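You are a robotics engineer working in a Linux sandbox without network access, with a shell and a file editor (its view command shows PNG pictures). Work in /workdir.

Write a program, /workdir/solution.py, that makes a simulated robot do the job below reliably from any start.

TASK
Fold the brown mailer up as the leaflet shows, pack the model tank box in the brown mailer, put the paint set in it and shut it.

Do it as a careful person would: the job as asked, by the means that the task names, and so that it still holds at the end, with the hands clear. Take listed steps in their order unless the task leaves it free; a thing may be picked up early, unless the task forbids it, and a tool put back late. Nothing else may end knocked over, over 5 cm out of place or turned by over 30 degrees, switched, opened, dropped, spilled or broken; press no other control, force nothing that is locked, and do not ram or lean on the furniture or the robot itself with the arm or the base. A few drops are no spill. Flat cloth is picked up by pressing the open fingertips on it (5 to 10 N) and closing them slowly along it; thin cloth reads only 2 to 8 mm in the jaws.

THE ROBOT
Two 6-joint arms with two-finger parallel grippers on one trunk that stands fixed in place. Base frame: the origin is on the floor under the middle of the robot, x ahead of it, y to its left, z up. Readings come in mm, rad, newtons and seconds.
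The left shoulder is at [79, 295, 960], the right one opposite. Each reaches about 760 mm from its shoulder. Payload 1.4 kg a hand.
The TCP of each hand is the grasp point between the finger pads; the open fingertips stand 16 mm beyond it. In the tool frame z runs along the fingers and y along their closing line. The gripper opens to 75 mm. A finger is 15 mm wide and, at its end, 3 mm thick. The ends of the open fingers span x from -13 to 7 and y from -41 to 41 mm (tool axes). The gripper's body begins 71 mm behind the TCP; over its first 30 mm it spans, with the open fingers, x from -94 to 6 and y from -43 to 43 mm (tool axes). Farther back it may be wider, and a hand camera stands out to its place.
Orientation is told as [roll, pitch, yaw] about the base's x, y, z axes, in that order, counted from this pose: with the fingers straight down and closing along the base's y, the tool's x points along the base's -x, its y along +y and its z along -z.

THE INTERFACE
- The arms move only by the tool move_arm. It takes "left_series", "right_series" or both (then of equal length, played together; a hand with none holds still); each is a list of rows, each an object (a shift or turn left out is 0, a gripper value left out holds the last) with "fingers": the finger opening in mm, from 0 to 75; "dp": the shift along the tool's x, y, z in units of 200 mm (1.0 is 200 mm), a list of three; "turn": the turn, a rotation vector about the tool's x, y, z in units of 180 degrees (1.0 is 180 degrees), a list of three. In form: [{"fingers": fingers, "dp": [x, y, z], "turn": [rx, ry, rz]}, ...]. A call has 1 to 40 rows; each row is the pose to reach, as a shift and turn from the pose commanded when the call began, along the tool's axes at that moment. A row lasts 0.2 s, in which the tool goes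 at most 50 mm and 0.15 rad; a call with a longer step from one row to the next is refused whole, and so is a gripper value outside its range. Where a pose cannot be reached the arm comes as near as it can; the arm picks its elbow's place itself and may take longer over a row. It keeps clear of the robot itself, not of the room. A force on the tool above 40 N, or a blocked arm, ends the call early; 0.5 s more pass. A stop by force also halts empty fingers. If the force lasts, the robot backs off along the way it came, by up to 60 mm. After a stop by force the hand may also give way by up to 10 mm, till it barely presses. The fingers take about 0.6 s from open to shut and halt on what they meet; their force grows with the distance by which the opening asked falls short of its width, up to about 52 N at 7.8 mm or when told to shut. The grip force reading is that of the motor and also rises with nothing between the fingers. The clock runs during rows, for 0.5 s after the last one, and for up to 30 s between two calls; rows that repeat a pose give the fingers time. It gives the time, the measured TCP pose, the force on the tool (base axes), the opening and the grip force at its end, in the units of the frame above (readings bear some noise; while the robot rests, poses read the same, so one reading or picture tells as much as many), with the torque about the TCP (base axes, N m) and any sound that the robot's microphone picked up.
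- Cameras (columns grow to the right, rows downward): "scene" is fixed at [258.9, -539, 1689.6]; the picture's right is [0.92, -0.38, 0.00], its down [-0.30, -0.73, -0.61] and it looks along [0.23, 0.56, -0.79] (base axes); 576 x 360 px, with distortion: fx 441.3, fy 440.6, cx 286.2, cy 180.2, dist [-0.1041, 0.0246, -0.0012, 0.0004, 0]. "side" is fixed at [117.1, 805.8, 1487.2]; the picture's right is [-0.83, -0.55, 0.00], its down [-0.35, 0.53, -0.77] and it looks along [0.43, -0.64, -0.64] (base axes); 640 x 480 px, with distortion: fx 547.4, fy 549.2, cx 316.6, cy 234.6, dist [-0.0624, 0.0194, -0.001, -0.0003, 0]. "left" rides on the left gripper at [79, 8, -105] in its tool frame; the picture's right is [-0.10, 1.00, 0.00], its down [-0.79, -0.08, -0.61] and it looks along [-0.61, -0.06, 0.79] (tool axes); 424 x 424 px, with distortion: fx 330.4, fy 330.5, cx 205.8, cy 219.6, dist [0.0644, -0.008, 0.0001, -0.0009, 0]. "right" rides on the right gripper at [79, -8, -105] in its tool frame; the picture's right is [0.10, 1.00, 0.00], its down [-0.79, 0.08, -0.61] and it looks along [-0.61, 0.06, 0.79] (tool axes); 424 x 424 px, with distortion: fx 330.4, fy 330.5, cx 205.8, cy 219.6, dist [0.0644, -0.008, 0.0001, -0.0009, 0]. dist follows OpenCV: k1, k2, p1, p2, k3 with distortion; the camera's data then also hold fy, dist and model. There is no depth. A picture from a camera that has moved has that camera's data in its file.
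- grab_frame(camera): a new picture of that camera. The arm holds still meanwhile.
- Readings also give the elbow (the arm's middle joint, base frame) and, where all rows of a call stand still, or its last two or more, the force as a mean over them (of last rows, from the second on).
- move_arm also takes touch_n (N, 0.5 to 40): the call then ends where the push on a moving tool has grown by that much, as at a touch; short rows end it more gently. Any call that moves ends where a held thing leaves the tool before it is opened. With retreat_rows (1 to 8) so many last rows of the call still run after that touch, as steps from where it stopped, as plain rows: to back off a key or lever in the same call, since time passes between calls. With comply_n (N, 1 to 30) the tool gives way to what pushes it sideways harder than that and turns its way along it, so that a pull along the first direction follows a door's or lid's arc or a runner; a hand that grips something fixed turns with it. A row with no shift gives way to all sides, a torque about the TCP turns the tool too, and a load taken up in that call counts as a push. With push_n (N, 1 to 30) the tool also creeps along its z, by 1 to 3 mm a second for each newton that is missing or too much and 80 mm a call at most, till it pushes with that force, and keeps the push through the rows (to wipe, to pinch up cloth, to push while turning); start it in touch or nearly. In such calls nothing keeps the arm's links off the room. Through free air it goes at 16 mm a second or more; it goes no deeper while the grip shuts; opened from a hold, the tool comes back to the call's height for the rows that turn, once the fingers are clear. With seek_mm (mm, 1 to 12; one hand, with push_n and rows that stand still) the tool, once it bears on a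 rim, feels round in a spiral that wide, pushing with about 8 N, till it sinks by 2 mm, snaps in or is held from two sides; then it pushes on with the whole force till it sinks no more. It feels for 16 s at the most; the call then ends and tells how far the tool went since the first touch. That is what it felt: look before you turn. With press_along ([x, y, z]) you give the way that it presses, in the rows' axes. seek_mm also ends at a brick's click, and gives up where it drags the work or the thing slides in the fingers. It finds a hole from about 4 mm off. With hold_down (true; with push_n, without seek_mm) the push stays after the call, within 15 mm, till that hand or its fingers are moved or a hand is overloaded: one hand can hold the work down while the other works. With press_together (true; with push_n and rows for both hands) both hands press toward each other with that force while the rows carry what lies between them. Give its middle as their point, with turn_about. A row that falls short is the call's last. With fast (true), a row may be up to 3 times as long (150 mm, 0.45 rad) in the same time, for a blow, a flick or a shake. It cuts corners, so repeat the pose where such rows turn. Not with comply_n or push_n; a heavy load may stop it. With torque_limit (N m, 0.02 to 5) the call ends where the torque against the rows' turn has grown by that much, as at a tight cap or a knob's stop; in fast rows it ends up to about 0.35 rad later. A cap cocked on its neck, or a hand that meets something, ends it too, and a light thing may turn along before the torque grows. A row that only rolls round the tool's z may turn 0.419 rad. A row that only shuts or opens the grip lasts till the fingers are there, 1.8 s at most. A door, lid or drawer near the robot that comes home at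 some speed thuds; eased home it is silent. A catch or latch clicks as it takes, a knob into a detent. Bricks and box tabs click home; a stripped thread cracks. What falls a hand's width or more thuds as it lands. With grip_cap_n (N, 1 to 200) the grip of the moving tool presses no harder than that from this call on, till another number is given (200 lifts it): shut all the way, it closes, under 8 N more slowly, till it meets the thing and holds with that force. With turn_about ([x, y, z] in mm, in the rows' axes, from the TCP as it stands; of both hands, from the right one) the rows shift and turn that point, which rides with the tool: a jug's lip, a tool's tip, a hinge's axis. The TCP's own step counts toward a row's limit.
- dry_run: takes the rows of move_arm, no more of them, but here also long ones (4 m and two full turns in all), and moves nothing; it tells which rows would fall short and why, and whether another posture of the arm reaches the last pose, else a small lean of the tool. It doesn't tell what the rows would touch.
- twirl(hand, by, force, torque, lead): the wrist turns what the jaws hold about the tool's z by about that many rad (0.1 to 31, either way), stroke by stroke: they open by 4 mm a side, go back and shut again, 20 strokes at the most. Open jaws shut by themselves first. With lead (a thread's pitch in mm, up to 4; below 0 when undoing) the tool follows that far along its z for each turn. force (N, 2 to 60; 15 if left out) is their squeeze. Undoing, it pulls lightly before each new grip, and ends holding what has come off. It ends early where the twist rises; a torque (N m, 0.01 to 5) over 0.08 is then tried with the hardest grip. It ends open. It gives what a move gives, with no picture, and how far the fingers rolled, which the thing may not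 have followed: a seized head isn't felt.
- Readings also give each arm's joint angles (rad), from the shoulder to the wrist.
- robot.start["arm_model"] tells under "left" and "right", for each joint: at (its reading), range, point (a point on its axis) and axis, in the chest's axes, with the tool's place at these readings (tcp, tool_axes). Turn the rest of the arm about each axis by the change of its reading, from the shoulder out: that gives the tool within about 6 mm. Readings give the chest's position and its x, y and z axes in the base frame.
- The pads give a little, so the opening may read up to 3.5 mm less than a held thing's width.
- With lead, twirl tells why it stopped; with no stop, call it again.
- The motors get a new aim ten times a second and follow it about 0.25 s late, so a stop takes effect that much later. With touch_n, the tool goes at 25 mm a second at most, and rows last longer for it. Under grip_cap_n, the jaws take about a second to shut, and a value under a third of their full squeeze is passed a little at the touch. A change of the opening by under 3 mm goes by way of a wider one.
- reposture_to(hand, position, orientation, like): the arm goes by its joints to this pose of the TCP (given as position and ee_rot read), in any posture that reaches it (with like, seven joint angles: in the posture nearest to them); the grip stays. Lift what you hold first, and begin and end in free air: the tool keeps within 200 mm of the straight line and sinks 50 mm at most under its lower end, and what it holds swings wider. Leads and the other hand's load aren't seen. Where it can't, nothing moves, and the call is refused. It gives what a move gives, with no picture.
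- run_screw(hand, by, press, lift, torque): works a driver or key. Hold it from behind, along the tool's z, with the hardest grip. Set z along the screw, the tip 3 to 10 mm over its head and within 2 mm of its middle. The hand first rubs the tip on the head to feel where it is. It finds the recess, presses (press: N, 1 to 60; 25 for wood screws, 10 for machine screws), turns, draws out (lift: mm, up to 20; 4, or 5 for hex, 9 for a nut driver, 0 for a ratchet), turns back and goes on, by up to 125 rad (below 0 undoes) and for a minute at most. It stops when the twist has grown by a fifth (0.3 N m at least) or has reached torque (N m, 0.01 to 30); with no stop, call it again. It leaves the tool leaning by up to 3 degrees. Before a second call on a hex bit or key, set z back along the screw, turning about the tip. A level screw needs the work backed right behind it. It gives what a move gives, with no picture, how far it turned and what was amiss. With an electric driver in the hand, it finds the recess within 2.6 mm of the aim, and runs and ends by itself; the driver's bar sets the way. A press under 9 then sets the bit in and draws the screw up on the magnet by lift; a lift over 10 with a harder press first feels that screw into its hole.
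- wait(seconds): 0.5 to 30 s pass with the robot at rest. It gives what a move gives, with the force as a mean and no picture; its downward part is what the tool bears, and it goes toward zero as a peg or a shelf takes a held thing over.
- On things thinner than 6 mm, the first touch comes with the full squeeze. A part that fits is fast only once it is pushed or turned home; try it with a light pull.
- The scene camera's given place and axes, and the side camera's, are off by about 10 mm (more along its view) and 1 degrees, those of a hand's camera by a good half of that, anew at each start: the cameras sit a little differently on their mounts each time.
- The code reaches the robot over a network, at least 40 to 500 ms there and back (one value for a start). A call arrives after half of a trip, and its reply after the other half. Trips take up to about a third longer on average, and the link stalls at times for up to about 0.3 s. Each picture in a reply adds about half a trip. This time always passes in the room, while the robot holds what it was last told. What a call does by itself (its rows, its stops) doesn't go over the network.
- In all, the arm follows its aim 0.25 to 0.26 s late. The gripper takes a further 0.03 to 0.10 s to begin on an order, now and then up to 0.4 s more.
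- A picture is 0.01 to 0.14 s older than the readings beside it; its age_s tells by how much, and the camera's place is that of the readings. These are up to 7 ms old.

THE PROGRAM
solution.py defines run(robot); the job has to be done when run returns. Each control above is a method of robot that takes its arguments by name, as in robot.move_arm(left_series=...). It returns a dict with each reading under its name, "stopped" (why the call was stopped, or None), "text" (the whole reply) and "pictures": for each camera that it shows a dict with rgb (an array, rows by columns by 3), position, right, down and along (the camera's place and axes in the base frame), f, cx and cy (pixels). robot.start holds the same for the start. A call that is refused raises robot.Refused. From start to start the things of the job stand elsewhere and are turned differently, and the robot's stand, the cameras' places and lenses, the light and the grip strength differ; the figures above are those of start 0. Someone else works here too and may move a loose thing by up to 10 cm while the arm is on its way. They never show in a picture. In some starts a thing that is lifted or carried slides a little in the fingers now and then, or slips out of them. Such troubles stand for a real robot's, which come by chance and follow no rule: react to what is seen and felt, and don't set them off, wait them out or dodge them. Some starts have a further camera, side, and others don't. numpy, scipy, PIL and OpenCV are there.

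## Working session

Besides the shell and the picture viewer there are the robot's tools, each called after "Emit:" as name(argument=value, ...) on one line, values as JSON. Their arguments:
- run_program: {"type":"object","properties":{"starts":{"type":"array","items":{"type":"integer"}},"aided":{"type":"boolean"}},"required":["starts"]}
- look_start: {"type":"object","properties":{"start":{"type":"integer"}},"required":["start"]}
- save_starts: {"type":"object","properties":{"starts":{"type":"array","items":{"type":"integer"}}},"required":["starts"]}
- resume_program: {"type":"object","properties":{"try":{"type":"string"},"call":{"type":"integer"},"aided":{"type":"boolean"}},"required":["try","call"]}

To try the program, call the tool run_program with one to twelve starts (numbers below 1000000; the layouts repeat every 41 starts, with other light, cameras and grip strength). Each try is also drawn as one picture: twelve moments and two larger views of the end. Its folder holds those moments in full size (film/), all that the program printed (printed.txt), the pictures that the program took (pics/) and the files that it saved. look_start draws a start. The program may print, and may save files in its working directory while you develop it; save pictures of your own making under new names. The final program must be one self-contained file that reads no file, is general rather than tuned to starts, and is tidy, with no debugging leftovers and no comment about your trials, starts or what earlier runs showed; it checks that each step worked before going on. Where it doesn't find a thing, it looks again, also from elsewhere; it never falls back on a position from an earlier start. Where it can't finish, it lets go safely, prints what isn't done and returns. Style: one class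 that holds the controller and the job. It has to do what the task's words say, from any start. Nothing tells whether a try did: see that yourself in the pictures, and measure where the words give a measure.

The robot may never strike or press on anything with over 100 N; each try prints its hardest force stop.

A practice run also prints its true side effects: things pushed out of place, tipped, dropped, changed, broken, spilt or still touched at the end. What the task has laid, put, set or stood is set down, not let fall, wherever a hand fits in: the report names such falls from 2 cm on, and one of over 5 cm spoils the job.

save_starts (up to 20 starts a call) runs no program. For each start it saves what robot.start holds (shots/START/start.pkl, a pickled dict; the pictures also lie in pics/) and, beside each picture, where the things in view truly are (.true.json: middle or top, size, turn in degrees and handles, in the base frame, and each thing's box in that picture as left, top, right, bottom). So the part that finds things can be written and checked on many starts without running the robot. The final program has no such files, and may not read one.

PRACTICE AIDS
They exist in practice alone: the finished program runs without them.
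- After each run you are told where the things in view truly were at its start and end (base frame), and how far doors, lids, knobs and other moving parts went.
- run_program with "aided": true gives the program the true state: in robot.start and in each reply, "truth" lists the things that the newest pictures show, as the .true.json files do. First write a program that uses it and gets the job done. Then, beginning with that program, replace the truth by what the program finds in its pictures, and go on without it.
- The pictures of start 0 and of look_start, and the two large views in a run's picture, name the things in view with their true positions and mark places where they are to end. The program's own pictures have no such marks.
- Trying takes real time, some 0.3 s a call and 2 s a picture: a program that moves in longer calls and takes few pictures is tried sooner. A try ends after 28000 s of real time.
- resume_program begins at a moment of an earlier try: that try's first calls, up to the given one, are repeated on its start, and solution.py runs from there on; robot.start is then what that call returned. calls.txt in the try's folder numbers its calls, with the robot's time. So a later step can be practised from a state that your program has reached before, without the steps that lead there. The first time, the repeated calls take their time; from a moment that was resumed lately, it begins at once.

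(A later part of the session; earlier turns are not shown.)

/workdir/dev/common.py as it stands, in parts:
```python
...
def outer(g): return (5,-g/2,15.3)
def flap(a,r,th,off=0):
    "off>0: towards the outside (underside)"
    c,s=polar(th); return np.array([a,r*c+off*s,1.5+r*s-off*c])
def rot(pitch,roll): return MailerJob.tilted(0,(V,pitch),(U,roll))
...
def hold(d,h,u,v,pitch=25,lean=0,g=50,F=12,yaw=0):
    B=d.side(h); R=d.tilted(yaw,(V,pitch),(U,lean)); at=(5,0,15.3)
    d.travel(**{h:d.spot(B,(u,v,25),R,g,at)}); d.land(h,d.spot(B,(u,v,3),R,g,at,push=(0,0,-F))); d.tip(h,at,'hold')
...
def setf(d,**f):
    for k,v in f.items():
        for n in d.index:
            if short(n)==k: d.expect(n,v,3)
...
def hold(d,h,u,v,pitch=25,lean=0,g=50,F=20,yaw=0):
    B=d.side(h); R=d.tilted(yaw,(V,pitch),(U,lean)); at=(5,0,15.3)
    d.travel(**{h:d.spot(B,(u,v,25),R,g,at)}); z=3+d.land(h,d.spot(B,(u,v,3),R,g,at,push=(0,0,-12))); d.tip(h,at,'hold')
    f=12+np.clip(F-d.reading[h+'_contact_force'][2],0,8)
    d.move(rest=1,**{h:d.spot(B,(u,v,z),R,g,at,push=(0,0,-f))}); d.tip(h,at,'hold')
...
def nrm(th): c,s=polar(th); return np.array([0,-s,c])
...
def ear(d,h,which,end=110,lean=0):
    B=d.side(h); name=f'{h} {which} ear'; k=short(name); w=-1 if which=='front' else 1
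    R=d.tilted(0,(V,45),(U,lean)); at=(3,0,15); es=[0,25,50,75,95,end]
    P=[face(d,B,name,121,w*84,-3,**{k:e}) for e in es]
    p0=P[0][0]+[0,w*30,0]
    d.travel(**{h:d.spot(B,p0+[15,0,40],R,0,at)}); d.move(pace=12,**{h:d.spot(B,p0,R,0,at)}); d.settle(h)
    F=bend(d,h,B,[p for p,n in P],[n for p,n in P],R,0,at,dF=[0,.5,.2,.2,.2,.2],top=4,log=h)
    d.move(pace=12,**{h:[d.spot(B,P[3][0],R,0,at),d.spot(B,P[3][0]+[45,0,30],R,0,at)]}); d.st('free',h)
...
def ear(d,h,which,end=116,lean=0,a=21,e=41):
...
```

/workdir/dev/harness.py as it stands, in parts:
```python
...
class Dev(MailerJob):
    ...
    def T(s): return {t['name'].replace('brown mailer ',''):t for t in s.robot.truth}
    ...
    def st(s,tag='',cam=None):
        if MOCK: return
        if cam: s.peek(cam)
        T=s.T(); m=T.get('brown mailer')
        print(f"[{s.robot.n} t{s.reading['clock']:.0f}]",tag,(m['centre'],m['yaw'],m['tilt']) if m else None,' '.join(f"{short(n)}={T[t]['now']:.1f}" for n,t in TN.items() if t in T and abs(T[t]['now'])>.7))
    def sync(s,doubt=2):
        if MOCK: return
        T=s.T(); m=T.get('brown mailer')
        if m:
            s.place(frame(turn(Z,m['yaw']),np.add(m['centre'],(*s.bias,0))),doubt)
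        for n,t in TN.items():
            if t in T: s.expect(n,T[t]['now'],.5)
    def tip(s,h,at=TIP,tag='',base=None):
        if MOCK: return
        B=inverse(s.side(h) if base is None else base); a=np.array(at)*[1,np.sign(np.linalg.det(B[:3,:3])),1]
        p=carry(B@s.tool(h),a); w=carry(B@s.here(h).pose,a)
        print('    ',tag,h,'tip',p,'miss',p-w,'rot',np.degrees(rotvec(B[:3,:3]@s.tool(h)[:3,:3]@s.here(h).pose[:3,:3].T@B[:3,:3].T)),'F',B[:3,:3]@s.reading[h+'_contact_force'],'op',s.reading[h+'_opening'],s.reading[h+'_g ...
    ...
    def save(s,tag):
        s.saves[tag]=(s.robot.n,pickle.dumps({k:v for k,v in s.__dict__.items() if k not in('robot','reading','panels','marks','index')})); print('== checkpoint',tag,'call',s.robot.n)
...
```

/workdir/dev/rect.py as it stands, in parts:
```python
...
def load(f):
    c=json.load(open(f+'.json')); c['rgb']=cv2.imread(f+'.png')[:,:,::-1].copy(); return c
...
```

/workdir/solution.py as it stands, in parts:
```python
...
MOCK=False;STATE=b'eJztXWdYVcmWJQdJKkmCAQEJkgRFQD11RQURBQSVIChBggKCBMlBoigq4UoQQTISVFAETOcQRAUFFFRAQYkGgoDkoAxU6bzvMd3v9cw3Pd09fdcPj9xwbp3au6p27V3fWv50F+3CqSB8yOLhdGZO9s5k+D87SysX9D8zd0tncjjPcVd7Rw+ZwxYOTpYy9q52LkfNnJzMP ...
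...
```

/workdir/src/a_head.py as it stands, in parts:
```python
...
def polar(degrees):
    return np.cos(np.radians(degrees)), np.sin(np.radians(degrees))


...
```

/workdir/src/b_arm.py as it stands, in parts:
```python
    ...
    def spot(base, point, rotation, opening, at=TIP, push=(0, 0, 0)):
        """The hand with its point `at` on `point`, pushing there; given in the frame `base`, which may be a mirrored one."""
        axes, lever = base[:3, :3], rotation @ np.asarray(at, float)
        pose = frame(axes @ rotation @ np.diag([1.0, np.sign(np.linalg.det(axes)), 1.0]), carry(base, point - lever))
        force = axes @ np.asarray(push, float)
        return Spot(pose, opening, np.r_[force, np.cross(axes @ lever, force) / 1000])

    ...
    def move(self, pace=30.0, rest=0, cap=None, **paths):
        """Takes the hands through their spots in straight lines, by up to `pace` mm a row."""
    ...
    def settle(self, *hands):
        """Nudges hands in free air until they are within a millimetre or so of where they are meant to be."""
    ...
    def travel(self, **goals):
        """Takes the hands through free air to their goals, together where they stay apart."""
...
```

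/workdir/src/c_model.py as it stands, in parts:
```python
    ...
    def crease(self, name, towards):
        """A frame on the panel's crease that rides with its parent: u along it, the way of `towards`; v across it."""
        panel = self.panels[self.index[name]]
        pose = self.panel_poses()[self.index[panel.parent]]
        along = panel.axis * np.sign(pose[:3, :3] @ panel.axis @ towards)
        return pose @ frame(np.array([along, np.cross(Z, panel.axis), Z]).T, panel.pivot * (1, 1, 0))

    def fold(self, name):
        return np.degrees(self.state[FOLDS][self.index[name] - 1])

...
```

```bash
cd /workdir; cat dev/harness.py dev/common.py dev/s9.py dev/s10.py dev/go.sh dev/mock.py dev/scan.py dev/p.sh dev/mk.py
```

```text
import pickle,base64,zlib,time,traceback,sys
np.set_printoptions(precision=1,suppress=True,linewidth=220)
TN={'front':'front wall','back':'back wall','lid':'lid','tuck':'tuck flap'}
for _h in HANDS: TN.update({f'{_h} {a}':f'{_h} {b}' for a,b in(('front ear','front ear'),('back ear','back ear'),('outer','outer wall'),('top','wall top'),('inner','inner wall'),('wing','lid wing'))})
def short(n): return ''.join(w[0] for w in n.split()) if ' ' in n else n
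READ=[]
class Spy:
    def __init__(s,robot,n=0): s.r=robot; s.n=n; s.start=robot.start; s.Refused=robot.Refused; s.truth=robot.start.get('truth',[])
    def __getattr__(s,k):
        def f(**kw):
            r=getattr(s.r,k)(**kw); s.n+=1; s.truth=r.get('truth',s.truth); READ.append((s.n,k,{a:b for a,b in r.items() if a not in('pictures','truth','text')}))
            for l in r['text'].split('\n'):
                if k!='grab_frame' and k!='dry_run' and (not l.startswith(('left_','right_','chest','clock','stopped: no','stopped: None')) and 'joints allow' not in l and 'stops so far' not in l and l.strip()): print('  TXT',s.n,l[:300])
            return r
        return f
class Dev(MailerJob):
    log=[]; saves={}; bias=(2,2.5)
    def T(s): return {t['name'].replace('brown mailer ',''):t for t in s.robot.truth}
    def peek(s,cam='side'):
        if MOCK: return
        s.snap(cam)
    def st(s,tag='',cam=None):
        if MOCK: return
        if cam: s.peek(cam)
        T=s.T(); m=T.get('brown mailer')
        print(f"[{s.robot.n} t{s.reading['clock']:.0f}]",tag,(m['centre'],m['yaw'],m['tilt']) if m else None,' '.join(f"{short(n)}={T[t]['now']:.1f}" for n,t in TN.items() if t in T and abs(T[t]['now'])>.7))
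    def sync(s,doubt=2):
        if MOCK: return
        T=s.T(); m=T.get('brown mailer')
        if m:
            s.place(frame(turn(Z,m['yaw']),np.add(m['centre'],(*s.bias,0))),doubt)
        for n,t in TN.items():
            if t in T: s.expect(n,T[t]['now'],.5)
    def tip(s,h,at=TIP,tag='',base=None):
        if MOCK: return
        B=inverse(s.side(h) if base is None else base); a=np.array(at)*[1,np.sign(np.linalg.det(B[:3,:3])),1]
        p=carry(B@s.tool(h),a); w=carry(B@s.here(h).pose,a)
        print('    ',tag,h,'tip',p,'miss',p-w,'rot',np.degrees(rotvec(B[:3,:3]@s.tool(h)[:3,:3]@s.here(h).pose[:3,:3].T@B[:3,:3].T)),'F',B[:3,:3]@s.reading[h+'_contact_force'],'op',s.reading[h+'_opening'],s.reading[h+'_grip_force'])
    def snap(s,camera):
        shot=MailerJob.snap(s,camera); r=s.reading
        s.log.append(dict(n=s.robot.n,camera=camera,shot={k:v for k,v in shot.items() if k in('camera','pose','rgb','focal','centre','dist','joints','opening')},truth=s.robot.truth,state=s.state.copy(),spread=s.spread.copy(),opening=dict(s.opening),joints=dict(s.joints),where=[f.name for f in traceback.extract_stack()[-5:-1]]))
        return shot
    def resync(s):
        if MOCK: return
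        for h in HANDS:
            P=s.aim[h]
            if P[2,3]>900 and not s.wrench[h].any():
                s.reading=s.robot.reposture_to(hand=h,position=P[:3,3].tolist(),orientation=Rotation.from_matrix(P[:3,:3]@DOWN).as_euler('xyz').tolist()); print('resync',h,s.read_pose(h)[:3,3]-P[:3,3])
    def save(s,tag):
        s.saves[tag]=(s.robot.n,pickle.dumps({k:v for k,v in s.__dict__.items() if k not in('robot','reading','panels','marks','index')})); print('== checkpoint',tag,'call',s.robot.n)
def run(robot):
    d=Dev(Spy(robot)); t=time.time()
    if STATE: d.__dict__.update(pickle.loads(zlib.decompress(base64.b64decode(STATE)))); d.robot.n=CALL; d.resync()
    try: script(d)
    except Trouble as e: print('TROUBLE',e); print(''.join(traceback.format_tb(e.__traceback__)[1:4])); d.st('at trouble')
    finally:
        if not MOCK: pickle.dump(d.saves,open('saves.pkl','wb')); pickle.dump(READ,open('read.pkl','wb')); pickle.dump((d.log,robot.start.get('arm_model')),open('log.pkl','wb')); print('real s',round(time.time()-t))
def inner(g): return (5,g/2,15.3)
def outer(g): return (5,-g/2,15.3)
def flap(a,r,th,off=0):
    "off>0: towards the outside (underside)"
    c,s=polar(th); return np.array([a,r*c+off*s,1.5+r*s-off*c])
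def rot(pitch,roll): return MailerJob.tilted(0,(V,pitch),(U,roll))
def pinch(d,h,C,a,length,pitch,roll,cap=10,F=12,r0=-3,back=13,tag=''):
    g0=length+back; g=min(75,g0+7); p=np.array([a,-back,3.]); at=inner(g)
    d.travel(**{h:d.spot(C,p+[0,0,20],rot(pitch,r0),g,at)}); d.settle(h)
    p[2]+=d.land(h,d.spot(C,p,rot(pitch,r0),g,at,push=(0,0,-F))); d.tip(h,at,f'press {p[2]:.1f}',C)
    d.move(cap=cap,**{h:d.spot(C,p,rot(pitch,r0),g0-15,inner(g0-2),push=(0,0,-F))})
    g=d.grip(h,g0-15); d.tip(h,inner(g),'shut',C)
    if MOCK: g=g0-2
    d.move(**{h:d.spot(C,p,rot(pitch,roll),g0-15,inner(g),push=(0,0,-F))}); d.tip(h,inner(d.reading[h+'_opening']),'rolled',C); d.st('rolled',h)
    d.grip(h,75); d.leave(h,d.here(h,(0,0,30))); d.st('pinched '+tag,h)
def hold(d,h,u,v,pitch=25,lean=0,g=50,F=12,yaw=0):
    B=d.side(h); R=d.tilted(yaw,(V,pitch),(U,lean)); at=(5,0,15.3)
    d.travel(**{h:d.spot(B,(u,v,25),R,g,at)}); d.land(h,d.spot(B,(u,v,3),R,g,at,push=(0,0,-F))); d.tip(h,at,'hold')
def unhold(d,h): d.leave(h,d.here(h,(0,0,30)))
def fork(d,h,C,a,length,a0,pitch,angle,depth=20,g=40):
    R=rot(pitch,angle-90); c,s=polar(angle); e=flap(a,length,a0,1.5)
    d0=min(depth,(e[2]-6)/s); P=lambda th,dd:flap(a,length,th,1.5)-dd*np.array([0,c,s])
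    d.travel(**{h:d.spot(C,P(a0,d0)+[0,d0*c+10,20],R,g,outer(g))})
    d.move(pace=10,**{h:d.spot(C,P(a0,d0)+[0,d0*c+10,0],R,g,outer(g))}); d.settle(h); d.tip(h,outer(g),'before',C)
    d.move(pace=6,**{h:d.spot(C,P(a0,d0),R,g,outer(g))}); d.settle(h); d.tip(h,outer(g),'under',C); d.st('under',h)
    gs=lambda th:3+d0*np.tan(np.radians(min(60,angle-th)))
    d.move(pace=8,cap=15,rest=2,**{h:[d.spot(C,P(a0,d0),R,gs(a0),outer(gs(a0)))]+[d.spot(C,P(th,d0),R,0,outer(gs(th))) for th in np.linspace(a0,angle,4)]}); d.tip(h,outer(3),'forked',C); d.st('forked',h)
    g=d.grip(h,0,cap=200); d.tip(h,outer(3),'firm',C)
    if g<0.5: raise Trouble('empty')
def setf(d,**f):
    for k,v in f.items():
        for n in d.index:
            if short(n)==k: d.expect(n,v,3)
def follow(d,h,name,steps,push=(0,0,0),**kw):
    "the hand stays fixed on the panel while the folds change"
    rel=inverse(d.panel_poses()[d.index[name]])@d.here(h).pose; path=[]
    for f in steps:
        setf(d,**f); path.append(Spot(d.panel_poses()[d.index[name]]@rel,d.opening[h],np.r_[push,0,0,0]))
    d.move(**{h:path},**kw)
X,Y=U,V
def hold(d,h,u,v,pitch=25,lean=0,g=50,F=20,yaw=0):
    B=d.side(h); R=d.tilted(yaw,(V,pitch),(U,lean)); at=(5,0,15.3)
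    d.travel(**{h:d.spot(B,(u,v,25),R,g,at)}); z=3+d.land(h,d.spot(B,(u,v,3),R,g,at,push=(0,0,-12))); d.tip(h,at,'hold')
    f=12+np.clip(F-d.reading[h+'_contact_force'][2],0,8)
    d.move(rest=1,**{h:d.spot(B,(u,v,z),R,g,at,push=(0,0,-f))}); d.tip(h,at,'hold')
def insist(d,h,C,p,R,g,at,F,n=3,tol=2,top=12):
    F=np.array(F,float)
    for k in range(n):
        d.move(pace=8,rest=1,**{h:d.spot(C,p,R,g,at,F)})
        a=np.array(at)*[1,np.sign(np.linalg.det(C[:3,:3])),1]; miss=carry(inverse(C)@d.tool(h),a)-p; d.tip(h,at,f'insist {F}',C)
        e=unit(F); m=miss@e
        if m>-tol: break
        F=e*min(top,np.linalg.norm(F)-0.35*m)
def nrm(th): c,s=polar(th); return np.array([0,-s,c])
def rad(th): c,s=polar(th); return np.array([0,c,s])
def raise_wall(d,h,C,a,a0,end,pitch=20,lean=18,g=45,L=60.3,T=5):
    R=rot(pitch,-lean); top=90-lean; e=flap(a,L,a0,1.5); at=outer(g)
    d0=min(14,(e[2]-4)/polar(top)[1]); P=lambda th,dd:flap(a,L,th,1.5)-dd*rad(top)
    d.travel(**{h:d.spot(C,P(a0,d0)+[0,10,22],R,g,at)}); d.move(pace=10,**{h:d.spot(C,P(a0,d0)+[0,7,0],R,g,at)}); d.settle(h); d.tip(h,at,'before',C)
    path=[d.spot(C,P(a0,d0),R,g,at,-3*rad(a0))]
    for th in np.linspace(a0,top,7)[1:]:
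        path.append(d.spot(C,P(th,np.interp(th,(30,top),(d0,14))),R,g,at,T*min(1,(th-a0)/30)*nrm(th)-np.interp(th,(30,60),(3,0))*rad(th)))
    d.move(pace=8,**{h:path}); d.tip(h,at,'arc',C); d.st('arc',h)
    r=L-14; T=T*L/r
    d.move(pace=8,**{h:[d.spot(C,flap(a,r,th,1.5),R,g,at,T*nrm(th)) for th in np.linspace(top,end,5)[1:]]})
    insist(d,h,C,flap(a,r,end,1.5),R,g,at,T*nrm(end)); d.st('end',h)
    d.move(pace=10,**{h:[d.spot(C,flap(a,r,th,1.5),R,g,at) for th in (end-15,end-35)]+[d.spot(C,flap(a,r,end-35,1.5)+30*rad(top),R,g,at)]}); d.st('free',h)
def give(d,h,p):
    "mm per N at the point"
    tool,axes,points=d.chain(h,d.joints[h]); J=np.cross(axes,p-points).T
    return J@np.diag(1/STIFFNESS)@J.T/1000
def tipin(d,h,C,at): return carry(inverse(C)@d.tool(h),np.array(at)*[1,np.sign(np.linalg.det(C[:3,:3])),1])
def bend(d,h,C,pts,ns,R,g,at,F=0,dF=None,top=12,more=2,tol=2.5,log=None):
    "through pts pushing along ns, closed loop on force"
    pts=list(pts); ns=list(ns); dF=list(dF if dF is not None else np.zeros(len(pts))); N=len(pts); out=[]
    for k in range(N+more):
        j=min(k,N-1); n=ns[j]; F=F+(dF[k] if k<N else 0)
        d.move(pace=10,**{h:d.spot(C,pts[j],R[j] if isinstance(R,list) else R,g,at,F*n)})
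        miss=tipin(d,h,C,at)-pts[j]; w=C[:3,:3]@n; c=w@give(d,h,carry(C,pts[j]))@w; lag=-miss@n
        out.append(f"{F:.1f}N {miss}")
        if log and not MOCK: d.st(out[-1],log)
        if k>=N-1 and lag<tol: break
        F=float(np.clip(F+lag/c,0,top))
    if not MOCK and not log: print('     bend',' | '.join(out))
    return F
def face(d,C,name,u,v,z=0,**f):
    "point (flat coords; z=0 outside) and inward normal in frame C, at these folds"
    st,sp=d.state.copy(),d.spread.copy(); setf(d,**f); P=inverse(C)@d.panel_poses()[d.index[name]]; d.state,d.spread=st,sp
    return carry(P,(u*(-1 if name.startswith('left') else 1),v,z)),P[:3,2]
def ear(d,h,which,end=110,lean=0):
    B=d.side(h); name=f'{h} {which} ear'; k=short(name); w=-1 if which=='front' else 1
    R=d.tilted(0,(V,45),(U,lean)); at=(3,0,15); es=[0,25,50,75,95,end]
    P=[face(d,B,name,121,w*84,-3,**{k:e}) for e in es]
    p0=P[0][0]+[0,w*30,0]
    d.travel(**{h:d.spot(B,p0+[15,0,40],R,0,at)}); d.move(pace=12,**{h:d.spot(B,p0,R,0,at)}); d.settle(h)
    F=bend(d,h,B,[p for p,n in P],[n for p,n in P],R,0,at,dF=[0,.5,.2,.2,.2,.2],top=4,log=h)
    d.move(pace=12,**{h:[d.spot(B,P[3][0],R,0,at),d.spot(B,P[3][0]+[45,0,30],R,0,at)]}); d.st('free',h)
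def side(d,h,v=10,pitch=12):
    C=d.crease(h+' outer',-X); c=h[0]; name=h+' inner'; a0=d.fold(name)+d.fold(h+' top')
    F=lambda o,t,i,r:face(d,C,name,156.1+r,v,0,**{c+'o':o,c+'t':t,c+'i':i})
    at=lambda g:(2,g/2+2,15.3); S=lambda p,axis,g,f=(0,0,0),o=None:d.spot(C,p,rot(pitch,axis-90),g if o is None else o,at(g),f)
    e=F(0,0,a0,60)[0]; p=e.copy(); p[2]=7.5
    d.travel(**{h:S(p+[0,12,22],40,0)}); d.move(pace=10,**{h:S(p+[0,10,0],40,0)}); d.settle(h); d.tip(h,at(0),'before',C)
    d.move(pace=8,**{h:S(p+[0,-12,0],40,0)}); d.tip(h,at(0),'under',C); d.st('under',h)
    W=[(15,6,6+a0),(40,11,11+a0),(65,16,16+a0),(86,22,22+a0),(88,40,38),(88,55,45)]
    for o,t,i in W:
        A=o+t+i; axis=np.clip(A-30,40,90); p,n=F(o,t,i,42)
        if A<53: p=F(o,t,i,60)[0]-20*rad(53)
        g=0 if A<160 else 70
        d.move(pace=15,**{h:S(p,axis,g,.7*n)}); d.tip(h,at(g),f'{o,t,i}',C); d.st('',h)
    for o,t,i in [(88,65,60),(90,75,72),(90,85,82)]:
        p,n=F(o,t,i,45); g=min(70,1.5-p[1]-2)
        d.move(pace=10,**{h:S(p,90,g)}); d.tip(h,at(g),f'{o,t,i}',C); d.st('',h)
    return C,S,at

def hold(d,h,u,v,pitch=25,lean=0,g=50,F=10,yaw=0):
    B=d.side(h); R=d.tilted(yaw,(V,pitch),(U,lean)); at=(5,0,15.3)
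    d.travel(**{h:d.spot(B,(u,v,25),R,g,at)}); z=3+d.land(h,d.spot(B,(u,v,3),R,g,at,push=(0,0,-F))); d.tip(h,at,'hold')
def ear(d,h,which,end=116,lean=0,a=21,e=41):
    B=d.side(h); name=f'{h} {which} ear'; k=short(name); w=-1 if which=='front' else 1; w0=d.fold(which)
    R=d.tilted(0,(V,45),(U,lean)); at=(3,0,15); es=[0,15,35,55,75,95,end]
    P=[face(d,B,name,85+e,w*(51.5+a),-3,**{k:x,which:w0+10*min(1,x/20)*polar(x)[0]}) for x in es]
    p0=P[0][0]+[0,w*18,0]
    d.travel(**{h:d.spot(B,p0+[15,0,40],R,0,at)}); d.move(pace=12,**{h:d.spot(B,p0,R,0,at)}); d.settle(h)
    for x,(p,n) in zip(es,P):
        d.move(pace=10,**{h:d.spot(B,p,R,0,at,1.4*min(1,x/20)*n)})
        if x in(35,75,end): d.tip(h,at,f'ear {x}'); d.st('',h)
    d.move(pace=12,**{h:[d.spot(B,P[4][0],R,0,at),d.spot(B,P[3][0]+[25,0,0],R,0,at),d.spot(B,P[3][0]+[45,0,30],R,0,at)]}); d.st('free',h)
def wing_lift(d,A,end=85,pitch=20):
    name=A+' wing'; k=short(name)
    C=d.crease(name,-X); a=-12; g=45; R=rot(pitch,-50)
    S=lambda v,z,g=g,o=None,f=0:d.spot(C,(a,v,z),R,g if o is None else o,outer(g),(0,-f,0))
    d.travel(**{A:S(63,28)}); d.move(pace=10,**{A:S(60,5)}); d.settle(A); d.tip(A,outer(g),'before',C)
    d.move(pace=6,**{A:[S(44,5),S(40,10,f=.5),S(30,16,f=1),S(26,22,f=1)]}); d.tip(A,outer(g),'',C); d.st('',A)
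    d.move(pace=8,cap=14,**{A:[S(24,24,20),S(24,24,3,0)]}); g=d.grip(A,0); d.tip(A,outer(3),'firm',C); d.st('f',A)
    if g<0.5: raise Trouble('empty')
    def W(b,l,e=33,o=0):
        setf(d,back=b,lid=l,**{k:42}); return d.spot(d.crease(name,-X-Z),flap(a,e,42,1.5),rot(pitch-.65*b,-48),o,outer(3))
    for bs in ((10,20,30,40),(50,60,70,end)):
        d.move(pace=15,**{A:[W(b,min(b/4,6)) for b in bs]}); d.st('up','side'); d.tip(A)
    d.move(pace=15,**{A:[W(end-15,3),W(.55*end,0)]}); d.st('down','side')
    d.grip(A,30); d.move(**{A:Spot(d.here(A).pose@frame(position=(0,0,-45)),30,np.zeros(6))}); d.st('free','side')
def rod(d,A,end=133,s=50):
    B=d.side(A); R=d.tilted(-90,(V,62)); at=(0,0,0); b0=d.fold('back')
    bs=np.linspace(b0,end,8); P=[face(d,B,'lid',77,112.4+s,-8,back=b,lid=min(15,(b-b0)/2)) for b in bs]
    p0=P[0][0]-14*P[0][1]
    d.travel(**{A:d.spot(B,p0+[85,0,30],R,0,at)}); d.move(pace=15,**{A:[d.spot(B,p0+[40,0,5],R,0,at),d.spot(B,p0,R,0,at)]}); d.st('behind',A)
    for k,(p,n) in enumerate(P):
        d.move(pace=15,**{A:d.spot(B,p,R,0,at,1.2*min(1,k/2)*n)})
        if k%2: d.tip(A,at,f'rod {bs[k]:.0f}'); d.st('',A)
    Q=[face(d,B,'lid',77,112.4+s,-8,back=b,lid=l)[0] for b,l in ((115,10),(95,5),(75,0),(62,0))]
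    d.move(pace=15,**{A:[d.spot(B,p,R,0,at) for p in Q]+[d.spot(B,Q[-1]+[80,10,30],R,0,at)]}); d.st('free','side')
def script(d):
    A,B='right','left'; h=A; d.st('',B); d.sync()
    if MOCK: setf(d,ri=12)
    hold(d,B,55,15,pitch=35,g=50,F=9)
    ear(d,A,'front',end=118); d.sync()
    if MOCK: setf(d,rfe=60)
    d.save('e1')
    C,S,at=side(d,A)
    p=np.array([-12,-9,30.])
    d.move(pace=10,cap=12,**{h:S(p,90,9,o=0)}); d.grip(h,0); d.tip(h,at(9),'pinch',C); d.st('',h); d.save('p1')
    for f in (6,12,18,24,30):
        d.move(pace=10,rest=1,**{h:S(p,90,9,(0,0,-f),o=0)}); d.tip(h,at(9),f'push {f}',C); d.st('',h)
        if not MOCK and tipin(d,h,C,at(9))[2]<12: break
    p=tipin(d,h,C,at(9)) if not MOCK else p
    d.move(pace=10,rest=1,**{h:S(p,90,9,o=0)}); d.st('eased',h)
    d.grip(h,25); d.st('open',h); d.leave(h,d.here(h,(0,0,70))); d.st('up',h); d.save('p2')
def script(d):
    A,B='right','left'; d.st('',B); d.sync()
    if MOCK: setf(d,ri=12,rw=11,front=75)
    hold(d,B,50,0,pitch=30,g=60,F=12)
    wing_lift(d,A); d.sync(); d.save('b1')
    unhold(d,B); d.st('',B); d.sync(); hold(d,B,156,0,pitch=39,g=75,F=11); d.save('b2')
    rod(d,A); d.sync(); d.park(A); unhold(d,B); d.park(B); d.st('','side'); d.sync(); d.save('b3')
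cd /workdir; python dev/mk.py "$@" && python dev/mock.py | grep -E "TROUB|Error|File|room-|room1?[0-9] |ARM-|ARM1?[0-9] |J.:[0-9] |table-|table[0-9] |BODY"
"offline dry run of solution.py with perfect arms: prints margins per call"
import sys,pickle,numpy as np,traceback
G={}; exec(compile(open('/workdir/solution.py').read().replace('MOCK=False','MOCK=True'),'solution.py','exec'),G); globals().update({k:v for k,v in G.items() if not k.startswith('__')})
class Rb:
    class Refused(Exception): pass
    start=pickle.load(open('/workdir/shots/6/start.pkl','rb'))
def play(s,tracks,cap=None):
    N=len(next(iter(tracks.values()))); best={}; rep=[]
    for k in range(N):
        for h,t in tracks.items(): s.joints[h],s.opening[h],s.wrench[h]=t[k]
        for h in tracks:
            q=s.joints[h]; b=s.balls(h,q,s.opening[h]); g=s.gaps(h,q,s.opening[h]); e=s.arms[h]['range']; m=np.degrees(np.minimum(q-e[:,0],e[:,1]-q)); cg=s.card_gaps(b); nf=len(s.hull(h,0))-27
            B=best.setdefault(h,dict(j=np.full(6,999.),g=np.full(4,999.),c=np.full(17,999.),cb=np.full(17,999.),t=999))
            B['j']=np.minimum(B['j'],m); B['g']=np.minimum(B['g'],g); B['c']=np.minimum(B['c'],cg); B['cb']=np.minimum(B['cb'],s.card_gaps(b[nf:])); B['t']=min(B['t'],(b[nf:,2]-b[nf:,3]).min()-750)
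    f=[x for x in traceback.extract_stack() if x.filename=='solution.py' and x.name not in('move','travel','grip','run','park')][-1]
    for h,B in best.items():
        j=B['j'].argmin(); nm=lambda c,t:','.join(f"{short(s.panels[i].name)}:{c[i]:.0f}" for i in np.argsort(c)[:4] if c[i]<t)
        print(f"{f.name}:{f.lineno} {h[0]} n{N} J{JOINTS[j]+1}:{B['j'][j]:.0f}",f"room{B['g'][2]:.0f}"*int(B['g'][2]<40),f"ARM{B['g'][3]:.0f}"*int(B['g'][3]<40),f"bodytable{B['t']:.0f}"*int(B['t']<25),'fing',nm(B['c'],6),'| BODY '+nm(B['cb'],14) if B['cb'].min()<14 else '')
    s.reading=dict(s.reading); s.rows=getattr(s,'rows',0)+N+4
    for h in HANDS: s.reading[h+'_opening']=max(3,s.opening[h])
Dev.play=play; Dev.settle=lambda s,*h:None; Dev.read_joints=lambda s,h:s.joints[h] if hasattr(s,'joints') and h in s.joints else MailerJob.read_joints(s,h)
Dev.snap=lambda s,c:None; Dev.fit=lambda s,*a,**k:200; Dev.learn_fingertips=lambda s,*a:None; Dev.look=lambda s,*a,**k:True
if __name__=='__main__': G['run'](Rb())
import sys; sys.argv=['x']
exec(open('/workdir/dev/mock.py').read().split("if __name__")[0])
def job(x=400,y=0,yaw=-90,**folds):
    d=Dev(Spy(Rb())); d.place(frame(turn(Z,yaw),(x,y,750)),1)
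    for h in HANDS: d.joints[h]=d.solve(h,frame(turn(Z,SIDE[h]*60)@DOWN,(300,-SIDE[h]*300,940)))[0]
    for k,v in folds.items():
        for n in d.index:
            if short(n)==k: d.expect(n,v,1)
    return d
def chk(d,h,s,cards=False):
    q,m=d.solve(h,s.pose); e=d.arms[h]['range']; mm=np.degrees(np.minimum(q-e[:,0],e[:,1]-q)); b=d.balls(h,q,s.opening); nf=len(d.hull(h,0))-27
    if m==-1: return 'NOIK'
    r=d.room_gap(b); t=(b[nf:,2]-b[nf:,3]).min()-750; cb=d.card_gaps(b[nf:])
    return f"J{JOINTS[mm.argmin()]+1}:{mm.min():.0f}"+f" room{r:.0f}"*int(r<40)+f" tab{t:.0f}"*int(t<25)+(f" {short(d.panels[cb.argmin()].name)}{cb.min():.0f}"*int(cb.min()<15))
cat /workdir/runs/$1*/printed.txt | cut -c1-200 | sed 's/(\[[0-9., -]*\], [-0-9.]*, 0)//; s/np.float64//'
"mk.py script [run tag] -> solution.py"
import sys,glob,pickle,zlib,base64
src=''.join(open(f).read() for f in sorted(glob.glob('/workdir/src/[a-y]_*.py')))
if sys.argv[1]=='final': open('/workdir/solution.py','w').write(src+open('/workdir/src/z_tail.py').read()); sys.exit()
st='STATE=None;CALL=0'
if len(sys.argv)>2:
    d=glob.glob(f'/workdir/runs/{sys.argv[2]}*')[0]; n,b=pickle.load(open(d+'/saves.pkl','rb'))[sys.argv[3]]; st=f"STATE={base64.b64encode(zlib.compress(b))!r};CALL={n}"; print('resume',d,n)
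open('/workdir/solution.py','w').write(src+'\nMOCK=False;'+st+'\n'+open('/workdir/dev/harness.py').read()+open('/workdir/dev/common.py').read()+open(f'/workdir/dev/{sys.argv[1]}.py').read())
```

```bash
cd /workdir; ls runs | tail -8; ls runs/045*; ls runs/045*/pics | tail -20; ls runs/045*/film; sh dev/p.sh 045 | tail -40
```

```text
038_start6
039_start6
040_start6
041_start6
042_start6
043_start6
044_start6
045_start6
calls.txt
film
film.png
log.pkl
pics
printed.txt
read.pkl
saves.pkl
solution.py
264_side.json
264_side.png
268_side.json
268_side.png
270_left.json
270_left.png
276_right.json
276_right.png
280_right.json
280_right.png
283_right.json
283_right.png
286_right.json
286_right.png
289_right.json
289_right.png
291_side.json
291_side.png
296_side.json
296_side.png
00_283s.png
01_283s.png
02_299s.png
03_299s.png
04_315s.png
05_315s.png
06_332s.png
07_332s.png
08_351s.png
09_351s.png
10_354s.png
11_354s.png
resync left [ 0.5 -1.2  0.6]
resync right [ 1.8  0.9 -1.7]
[206 t287]   front=75.4 li=5.4 rfe=-0.9 ri=12.2
     hold left tip [50.7 -2.7  2.4] miss [ 0.7 -2.7 -1.6] rot [-0.3 -0.3 -0.1] F [-0.2  2.1 10.9] op 60.0 0.1
     before right tip [-11.5  59.4   4.9] miss [ 0.5 -0.6 -0.2] rot [ 0.  -0.2 -0. ] F [ 2.9  1.2 -0.3] op 44.8 0.0
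      right tip [-11.   30.3  15.1] miss [ 1.   4.3 -6.9] rot [ 0.9 -0.6 -0.5] F [-0.1  1.7 -2. ] op 45.2 1.0
[215 t303]   front=75.3 li=5.4 lw=11.3 rw=26.1
     firm right tip [-10.5  25.   21.8] miss [ 1.5  1.  -2.2] rot [-0.2  0.1  0.4] F [-1.8  0.6 -0.1] op 2.2 40.8
[218 t306] f  front=75.3 li=5.4 lw=11.3 rw=38.9
[220 t308] up  front=75.3 back=33.6 lid=7.9 li=5.4 lw=11.3 rw=42.8
      right tip [102.9 125.9  94.7] miss [ 1.7 -1.5 -7.3] rot [-1.2 -0.5 -1. ] F [-0.4  3.2 -2.9] op 2.9 15.0
[222 t312] up ([399.0, -14.0, 756.0], -99.0, 3) front=75.3 back=71.8 lid=8.0 lo=2.7 li=5.4 lw=11.3 rw=45.1
      right tip [101.6  42.4 129.4] miss [2.1 6.8 4. ] rot [ 0.   1.4 -2.2] F [-0.9  5.  -1.3] op 4.2 16.9
[224 t314] down  front=75.3 back=39.2 lid=5.5 tuck=-1.2 lo=0.9 li=5.4 lw=11.3 rw=42.5
[227 t316] free  front=75.3 back=30.3 lo=0.9 li=5.4 lw=11.3 rfe=-0.8 rw=22.3
== checkpoint b1 call 227
[229 t318]   front=75.3 back=30.3 lo=0.9 li=5.4 lw=11.3 rfe=-0.8 rw=22.3
     hold left tip [157.1  -0.    2.7] miss [ 1.1 -0.  -1.4] rot [ 0.1 -0.2 -0. ] F [ 0.7  1.9 11.2] op 75.0 0.0
== checkpoint b2 call 232
[235 t330] behind  back=30.6 tuck=-1.2 li=5.4 lw=11.3 rw=24.5
     rod 45 right tip [ 77.1 132.1  75.4] miss [ 0.1 -0.6 -2.9] rot [-0.2 -0.1 -0.1] F [-0.   6.6 -2.3] op 0.0 0.1
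[238 t332]  ([400.0, -14.0, 762.0], -99.0, 5) back=40.8 lid=0.8 tuck=-1.2 lo=2.0 li=5.4 lw=11.3 rw=28.3
     rod 74 right tip [ 78.8  81.2 107.6] miss [ 1.8  3.2 -2.4] rot [ 1.  -0.4 -0.5] F [ 0.6  5.7 -1.3] op 0.0 0.0
[241 t335]  ([397.0, -13.0, 770.0], -100.0, 8) back=67.9 lid=1.4 lo=2.4 li=5.4 lw=11.3 rw=24.0
     rod 104 right tip [ 85.8  38.7 110.1] miss [ 8.8 17.2  1. ] rot [ 3.2 -0.7 -2.4] F [ 4.2  5.7 -0.2] op 0.0 0.1
[244 t337]  ([384.0, -14.0, 767.0], -105.0, 7) back=85.6 lid=1.3 lo=2.7 li=3.9 lw=-13.4 rw=23.5
     rod 133 right tip [ 77.3 -22.3  78. ] miss [ 0.3  5.1 -2.6] rot [ 0.9 -0.6 -0.8] F [0.6 2.5 0.9] op 0.0 0.0
[247 t339]   back=126.2 lid=2.4 lbe=-1.0 lt=-2.1 li=2.0 lw=-8.0 rfe=-0.8 rw=22.8
[249 t344] free  front=75.1 back=59.6 lid=1.1 tuck=-1.1 lbe=-1.0 lt=-2.0 li=2.0 lw=-8.0 rw=22.8
[253 t353]   lbe=-1.0 lt=-1.4 li=4.6 rfe=-0.8 ri=12.2 rw=22.8
== checkpoint b3 call 253
real s 128
```

View /workdir/runs/045_start6/pics/296_side.png

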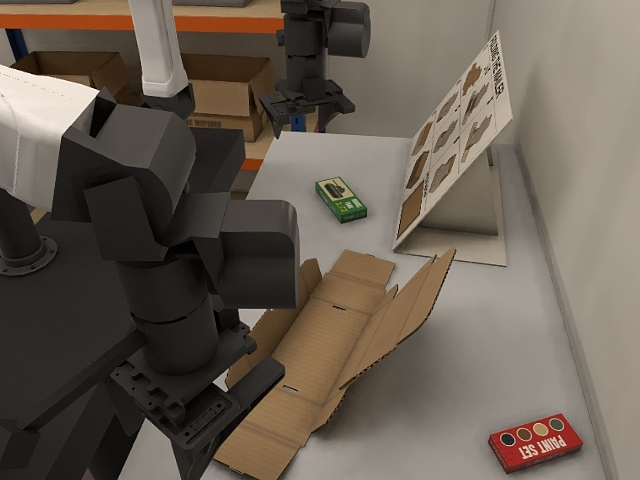

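View /workdir/start0/pics/000_scene.png

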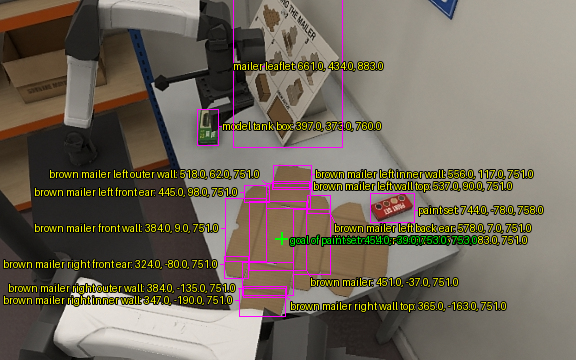

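```bash
cd /workdir; python - <<'E'
import json,glob
f=sorted(glob.glob('shots/6/*.true.json')+glob.glob('shots/6/pics/*.true.json'))
print(f)
j=json.load(open(f[-1]))
for t in (j if isinstance(j,list) else j.get('things',j)):
    print(t)
E
```

```text
['shots/6/pics/000_left.true.json', 'shots/6/pics/000_right.true.json', 'shots/6/pics/000_scene.true.json', 'shots/6/pics/000_side.true.json']
{'name': 'brown mailer', 'centre': [359.0, -21.0, 751.0], 'size': [176.0, 103.0, 3.0], 'yaw': -83.0, 'tilt': 0, 'foot_top_z': [750.0, 753.0], 'box': [258, 304, 340, 402]}
{'name': 'model tank box', 'centre': [369.0, 354.0, 760.0], 'size': [125.0, 54.0, 21.0], 'yaw': -59.0, 'tilt': 0, 'foot_top_z': [750.0, 771.0], 'box': [327, 177, 368, 224]}
{'name': 'brown mailer inside', 'top': [363.0, -20.0, 753.0], 'size': [132.0, 76.0], 'yaw': -83.0}
{'name': 'paint set', 'centre': [631.0, -86.0, 758.0], 'size': [100.0, 44.0, 17.0], 'yaw': -169.0, 'tilt': 0, 'foot_top_z': [750.0, 767.0], 'box': [460, 386, 551, 427]}
{'name': 'brown mailer left wall top', 'centre': [342.0, 131.0, 751.0], 'moves': 'turns', 'axis': [0.99, 0.11, 0.0], 'pivot': [343.0, 127.0, 751.0], 'now': -0.0, 'shut_open': [90.0, 0.0], 'box': [285, 276, 338, 278]}
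{'name': 'brown mailer right front ear', 'centre': [292.0, -137.0, 751.0], 'handles': [[297.0, -153.0, 751.0]], 'moves': 'turns', 'axis': [-0.99, -0.11, 0.0], 'pivot': [287.0, -115.0, 751.0], 'now': -0.0, 'shut_open': [90.0, 0.0], 'box': [212, 397, 257, 431]}
{'name': 'brown mailer left inner wall', 'centre': [338.0, 164.0, 751.0], 'handles': [[336.0, 186.0, 751.0]], 'moves': 'turns', 'axis': [0.99, 0.11, 0.0], 'pivot': [342.0, 134.0, 751.0], 'now': -0.0, 'shut_open': [90.0, 0.0], 'box': [300, 252, 338, 276]}
{'name': 'brown mailer left outer wall', 'centre': [346.0, 97.0, 751.0], 'moves': 'turns', 'axis': [0.99, 0.11, 0.0], 'pivot': [349.0, 67.0, 751.0], 'now': 0.0, 'shut_open': [90.0, 0.0], 'box': [272, 278, 340, 305]}
{'name': 'brown mailer right outer wall', 'centre': [373.0, -139.0, 751.0], 'moves': 'turns', 'axis': [-0.99, -0.11, 0.0], 'pivot': [369.0, -109.0, 751.0], 'now': 0.0, 'shut_open': [90.0, 0.0], 'box': [251, 400, 339, 447]}
{'name': 'brown mailer left front ear', 'centre': [267.0, 77.0, 751.0], 'handles': [[269.0, 94.0, 751.0]], 'moves': 'turns', 'axis': [0.99, 0.11, 0.0], 'pivot': [268.0, 54.0, 751.0], 'now': -0.0, 'shut_open': [90.0, 0.0], 'box': [234, 285, 273, 305]}
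{'name': 'brown mailer front wall', 'centre': [278.0, -30.0, 751.0], 'moves': 'turns', 'axis': [-0.11, 0.99, 0.0], 'pivot': [308.0, -27.0, 751.0], 'now': 0.0, 'shut_open': [90.0, 0.0], 'box': [212, 304, 273, 399]}
{'name': 'brown mailer right wall top', 'centre': [377.0, -173.0, 751.0], 'moves': 'turns', 'axis': [-0.99, -0.11, 0.0], 'pivot': [376.0, -169.0, 751.0], 'now': -0.0, 'shut_open': [90.0, 0.0], 'box': [254, 443, 336, 450]}
{'name': 'brown mailer right inner wall', 'centre': [381.0, -206.0, 751.0], 'handles': [[383.0, -228.0, 751.0]], 'moves': 'turns', 'axis': [-0.99, -0.11, 0.0], 'pivot': [377.0, -176.0, 751.0], 'now': -0.0, 'shut_open': [90.0, 0.0], 'box': [251, 447, 335, 487]}
{'name': 'brown mailer left back ear', 'centre': [427.0, 95.0, 751.0], 'handles': [[422.0, 111.0, 751.0]], 'moves': 'turns', 'axis': [0.99, 0.11, 0.0], 'pivot': [432.0, 73.0, 751.0], 'now': 0.0, 'shut_open': [90.0, 0.0], 'box': [341, 286, 378, 307]}
{'name': 'brown mailer right back ear', 'centre': [452.0, -119.0, 751.0], 'handles': [[450.0, -136.0, 751.0]], 'moves': 'turns', 'axis': [-0.99, -0.11, 0.0], 'pivot': [451.0, -96.0, 751.0], 'now': 0.0, 'shut_open': [90.0, 0.0], 'box': [341, 400, 384, 434]}
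{'name': 'brown mailer back wall', 'centre': [441.0, -12.0, 751.0], 'moves': 'turns', 'axis': [0.11, -0.99, 0.0], 'pivot': [411.0, -15.0, 751.0], 'now': -0.0, 'shut_open': [90.0, 0.0], 'box': [339, 306, 387, 402]}
```

```bash
cd /workdir; sh dev/p.sh 040 | tail -42; cat dev/s6.py dev/s5.py
```

```text
[134 t183]   front=52.0 rfe=-1.0 ri=12.2 rw=10.9
     hold right tip [43.6 29.1  1.6] miss [ 1.6  1.2 -2.9] rot [ 0.3 -0.5 -0.7] F [-0.3 -0.7 11.4] op 36.0 0.5
     hold right tip [46.5 26.7 -0.8] miss [ 4.5 -1.2 -5.2] rot [ 0.  -0.7 -1. ] F [-0.8  1.  21.6] op 36.0 0.2
     bend 1.1N [-2.  -3.4 15.8] | 1.1N [-1.6 -3.  14.4] | 1.2N [-0.8  1.2 12. ] | 2.2N [-0.8 -1.3 12.4]
[148 t200] up 90  front=90.2 rfe=-0.9 ri=12.2 rw=10.9
[150 t202] free  front=52.4 rfe=-0.9 ri=12.2 rw=10.9
     bend 1.1N [-0.2 -1.  11.5] | 1.6N [-0.1 -0.4 10.4] | 2.4N [ 0.3  0.4 10.6]
[155 t206] up 90  front=90.7 rfe=-0.9 ri=12.2 rw=10.9
[157 t208] free  front=54.3 rfe=-0.9 ri=12.2 rw=10.9
     bend 1.1N [-0.4 -0.7 12.9] | 1.5N [-0.5 -1.3 11.7] | 2.2N [-0.3  0.3 10.7]
[162 t212] up 90  front=91.2 rfe=-0.9 ri=12.2 rw=10.9
[164 t212] waited  front=92.1 rfe=-0.9 ri=12.2 rw=10.9
[166 t245] free  front=53.0 rfe=-0.9 ri=12.2 rw=10.9
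     bend 1.1N [-0.6 -2.5 14.6] | 1.1N [-0.7  0.2 12. ] | 1.8N [-0.4 -0.2 11.9] | 2.8N [-0.3  0.2 11.4] | 3.3N [ 0.4 -1.  11. ] | 3.7N [ 0.9 -1.8 11.3]
[174 t252] up 110  front=108.4 rfe=-0.9 ri=12.2 rw=10.9
[176 t254] free  front=62.4 rfe=-0.9 ri=12.2 rw=10.9
     bend 1.1N [ 0.8 -1.7 12.7] | 1.6N [ 0.9 -0.4 11.6] | 2.6N [ 1.  -1.2 11.2] | 3.0N [ 1.6 -0.4 11. ] | 3.9N [ 1.2 -2.9 11.1] | 4.9N [ 2.4 -4.  10.5] | 5.5N [ 2.5 -5.1  8.8]
[185 t262] up 125  front=125.2 rfe=-0.9 ri=12.2 rw=10.9
[187 t265] free  front=69.2 rfe=-0.9 ri=12.2 rw=10.9
     bend 1.1N [-0.5 -3.6 12.1] | 1.5N [-0.8 -3.  11.9] | 2.2N [ 0.  -1.9 10.5] | 3.3N [ 0.6 -2.6  9.8] | 3.9N [ 0.5 -3.4 10.4] | 5.1N [ 0.7 -0.8 12.7] | 8.1N [ 1.6 -1.9 12.4] | 10.9N [ 2.3 -2.9 12.1]
[197 t274] up 140  front=131.7 rfe=-0.9 ri=12.2 rw=10.9
[199 t276] free  front=77.1 rfe=-0.9 ri=12.2 rw=10.9
== checkpoint f3 call 203
real s 238
def script(d):
    A,B='right','left'; d.st('',A); d.sync(); d.park(A)
    for k in range(3):
        pinch(d,B,d.crease('front',Y),35,60.3,35,36,cap=12,back=8); d.sync()
        if MOCK: setf(d,front=10)
        if d.fold('front')>6: break
    hold(d,A,45,8,pitch=38,g=66)
    d.save('f1')
    raise_wall(d,B,d.crease('front',Y),38,d.fold('front'),108,pitch=35,lean=12); d.sync(); d.tip(A,(5,0,15.3))
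    d.park(B); unhold(d,A); d.save('f2')
def script(d):
    A,B='right','left'; d.sync(); d.park(A,B)
    for k in range(2):
        pinch(d,A,d.crease('right wing',-X),-12,53,40,40); d.sync()
    pinch(d,A,d.crease('right inner',-X),-25,60,25,36,back=8); d.sync(); d.park(A)
    pinch(d,B,d.crease('left wing',-X),-12,53,40,40,cap=14); d.sync()
    pinch(d,B,d.crease('left inner',-X),-25,60,25,36,back=8,cap=14); d.sync(); d.park(B)
    d.save('w1')
```

```bash
cd /workdir; cat > dev/s11.py <<'E'
def script(d):
    A,B='right','left'; d.st('',B); d.sync()
    if MOCK: setf(d,front=75)
    hold(d,A,58,26,pitch=35,g=40,F=10)
    h=B; C=d.crease('front',Y); R=rot(20,-12); g=45; at=outer(g); a=30; r=50; w=d.fold('front')
    P=lambda th,off=1.5:flap(a,r,th,off)
    d.travel(**{h:d.spot(C,P(w,9)+[0,0,30],R,g,at)}); d.move(pace=10,**{h:d.spot(C,P(w,6),R,g,at)}); d.settle(h); d.tip(h,at,'before',C)
    for th,f in ((90,1),(105,2),(118,3),(126,4)):
        d.move(pace=10,**{h:d.spot(C,P(th),R,g,at,f*nrm(th))}); d.tip(h,at,f'{th}',C); d.st('',h)
    th=126
    for f in (5,10,15,20,24):
        d.move(pace=10,rest=1,**{h:d.spot(C,P(th+2),R,g,at,3*nrm(th)+[0,0,-f])}); d.tip(h,at,f'F{f}',C); d.st('')
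        if not MOCK: th=max(126,d.T()['front wall']['now'])
    d.st('',h)
    d.move(pace=10,**{h:[d.spot(C,P(th),R,g,at,3*nrm(th)),d.spot(C,P(120),R,g,at,2*nrm(120)),d.spot(C,P(95),R,g,at),d.spot(C,P(72),R,g,at),d.spot(C,P(72)+[0,0,35],R,g,at)]}); d.st('free',h); d.sync()
    d.save('o1')
    if MOCK: setf(d,front=85)
    w=d.fold('front')
    if w>90: return
    ear(d,h,'front',end=100); d.sync()
    R=rot(45,w-90); S=lambda a,g,r=22,o=None:d.spot(C,flap(a,r,w,3),R,g if o is None else o,outer(g))
    d.travel(**{h:S(135,36,70)}); d.move(pace=12,**{h:S(128,36)}); d.settle(h)
    for phi in (70,95,115,125):
        c,s=polar(phi); d.move(pace=10,**{h:S(88+40*c,40*s+2)}); d.tip(h,outer(40*s+2),f'phi{phi}',C); d.st('',h)
    for cap in (5,12,25,200):
        d.move(pace=10,cap=cap,rest=3,**{h:S(60,25,o=0)}); d.tip(h,outer(25),f'cap{cap}',C); d.st('')
    d.st('',h)
    d.move(pace=10,**{h:[S(62,36),S(90,44),S(125,44),S(130,44,80)]}); d.st('free',h); d.save('o2')
E
sh dev/go.sh s11 040 f3
```

```text
resume /workdir/runs/040_start6 203
script:858 l n2 J7:65  ARM18  fing  
script:858 l n2 J7:64  ARM16  fing  
script:858 l n1 J7:64  ARM15  fing  
script:861 l n2 J7:64  ARM14  fing  
script:861 l n2 J7:64  ARM14  fing  
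script:861 l n2 J7:64  ARM14  fing  
script:861 l n2 J7:64  ARM14  fing  
script:861 l n2 J7:64  ARM14  fing  
script:864 l n13 J5:61  ARM14  fing front:-0 
```

```bash
cd /workdir; sed -i 's/R=rot(20,-12); g=45; at=outer(g); a=30/R=rot(25,-12); g=45; at=outer(g); a=36/' dev/s11.py; sh dev/go.sh s11 040 f3; python dev/mock.py | tail -22
```

```text
resume /workdir/runs/040_start6 203
ear:821 l n10 J7:39    fing  
ear:821 l n4 J7:40    fing  
ear:823 l n2 J7:42    fing lfe:-4 
ear:823 l n2 J7:42    fing lfe:-4 
ear:823 l n2 J7:42    fing  
ear:823 l n2 J7:43    fing  
ear:823 l n2 J6:44    fing  
ear:823 l n2 J6:44    fing  
ear:823 l n1 J6:44    fing  
ear:825 l n10 J7:34    fing  
script:871 l n7 J7:34    fing  
script:871 l n5 J7:41    fing lfe:2 
script:873 l n3 J7:44    fing lfe:2 
script:873 l n2 J6:46    fing front:2,lfe:2 
script:873 l n2 J6:46    fing front:1,lfe:1 
script:873 l n1 J6:47    fing front:2,lfe:2 
script:875 l n4 J6:48    fing lfe:-3,front:-2 
script:875 l n4 J6:48    fing lfe:-3,front:-2 
script:875 l n4 J6:48    fing lfe:-3,front:-2 
script:875 l n4 J6:48    fing lfe:-3,front:-2 
script:877 l n14 J7:41    fing front:2,lfe:2 
== checkpoint o2 call 203
```

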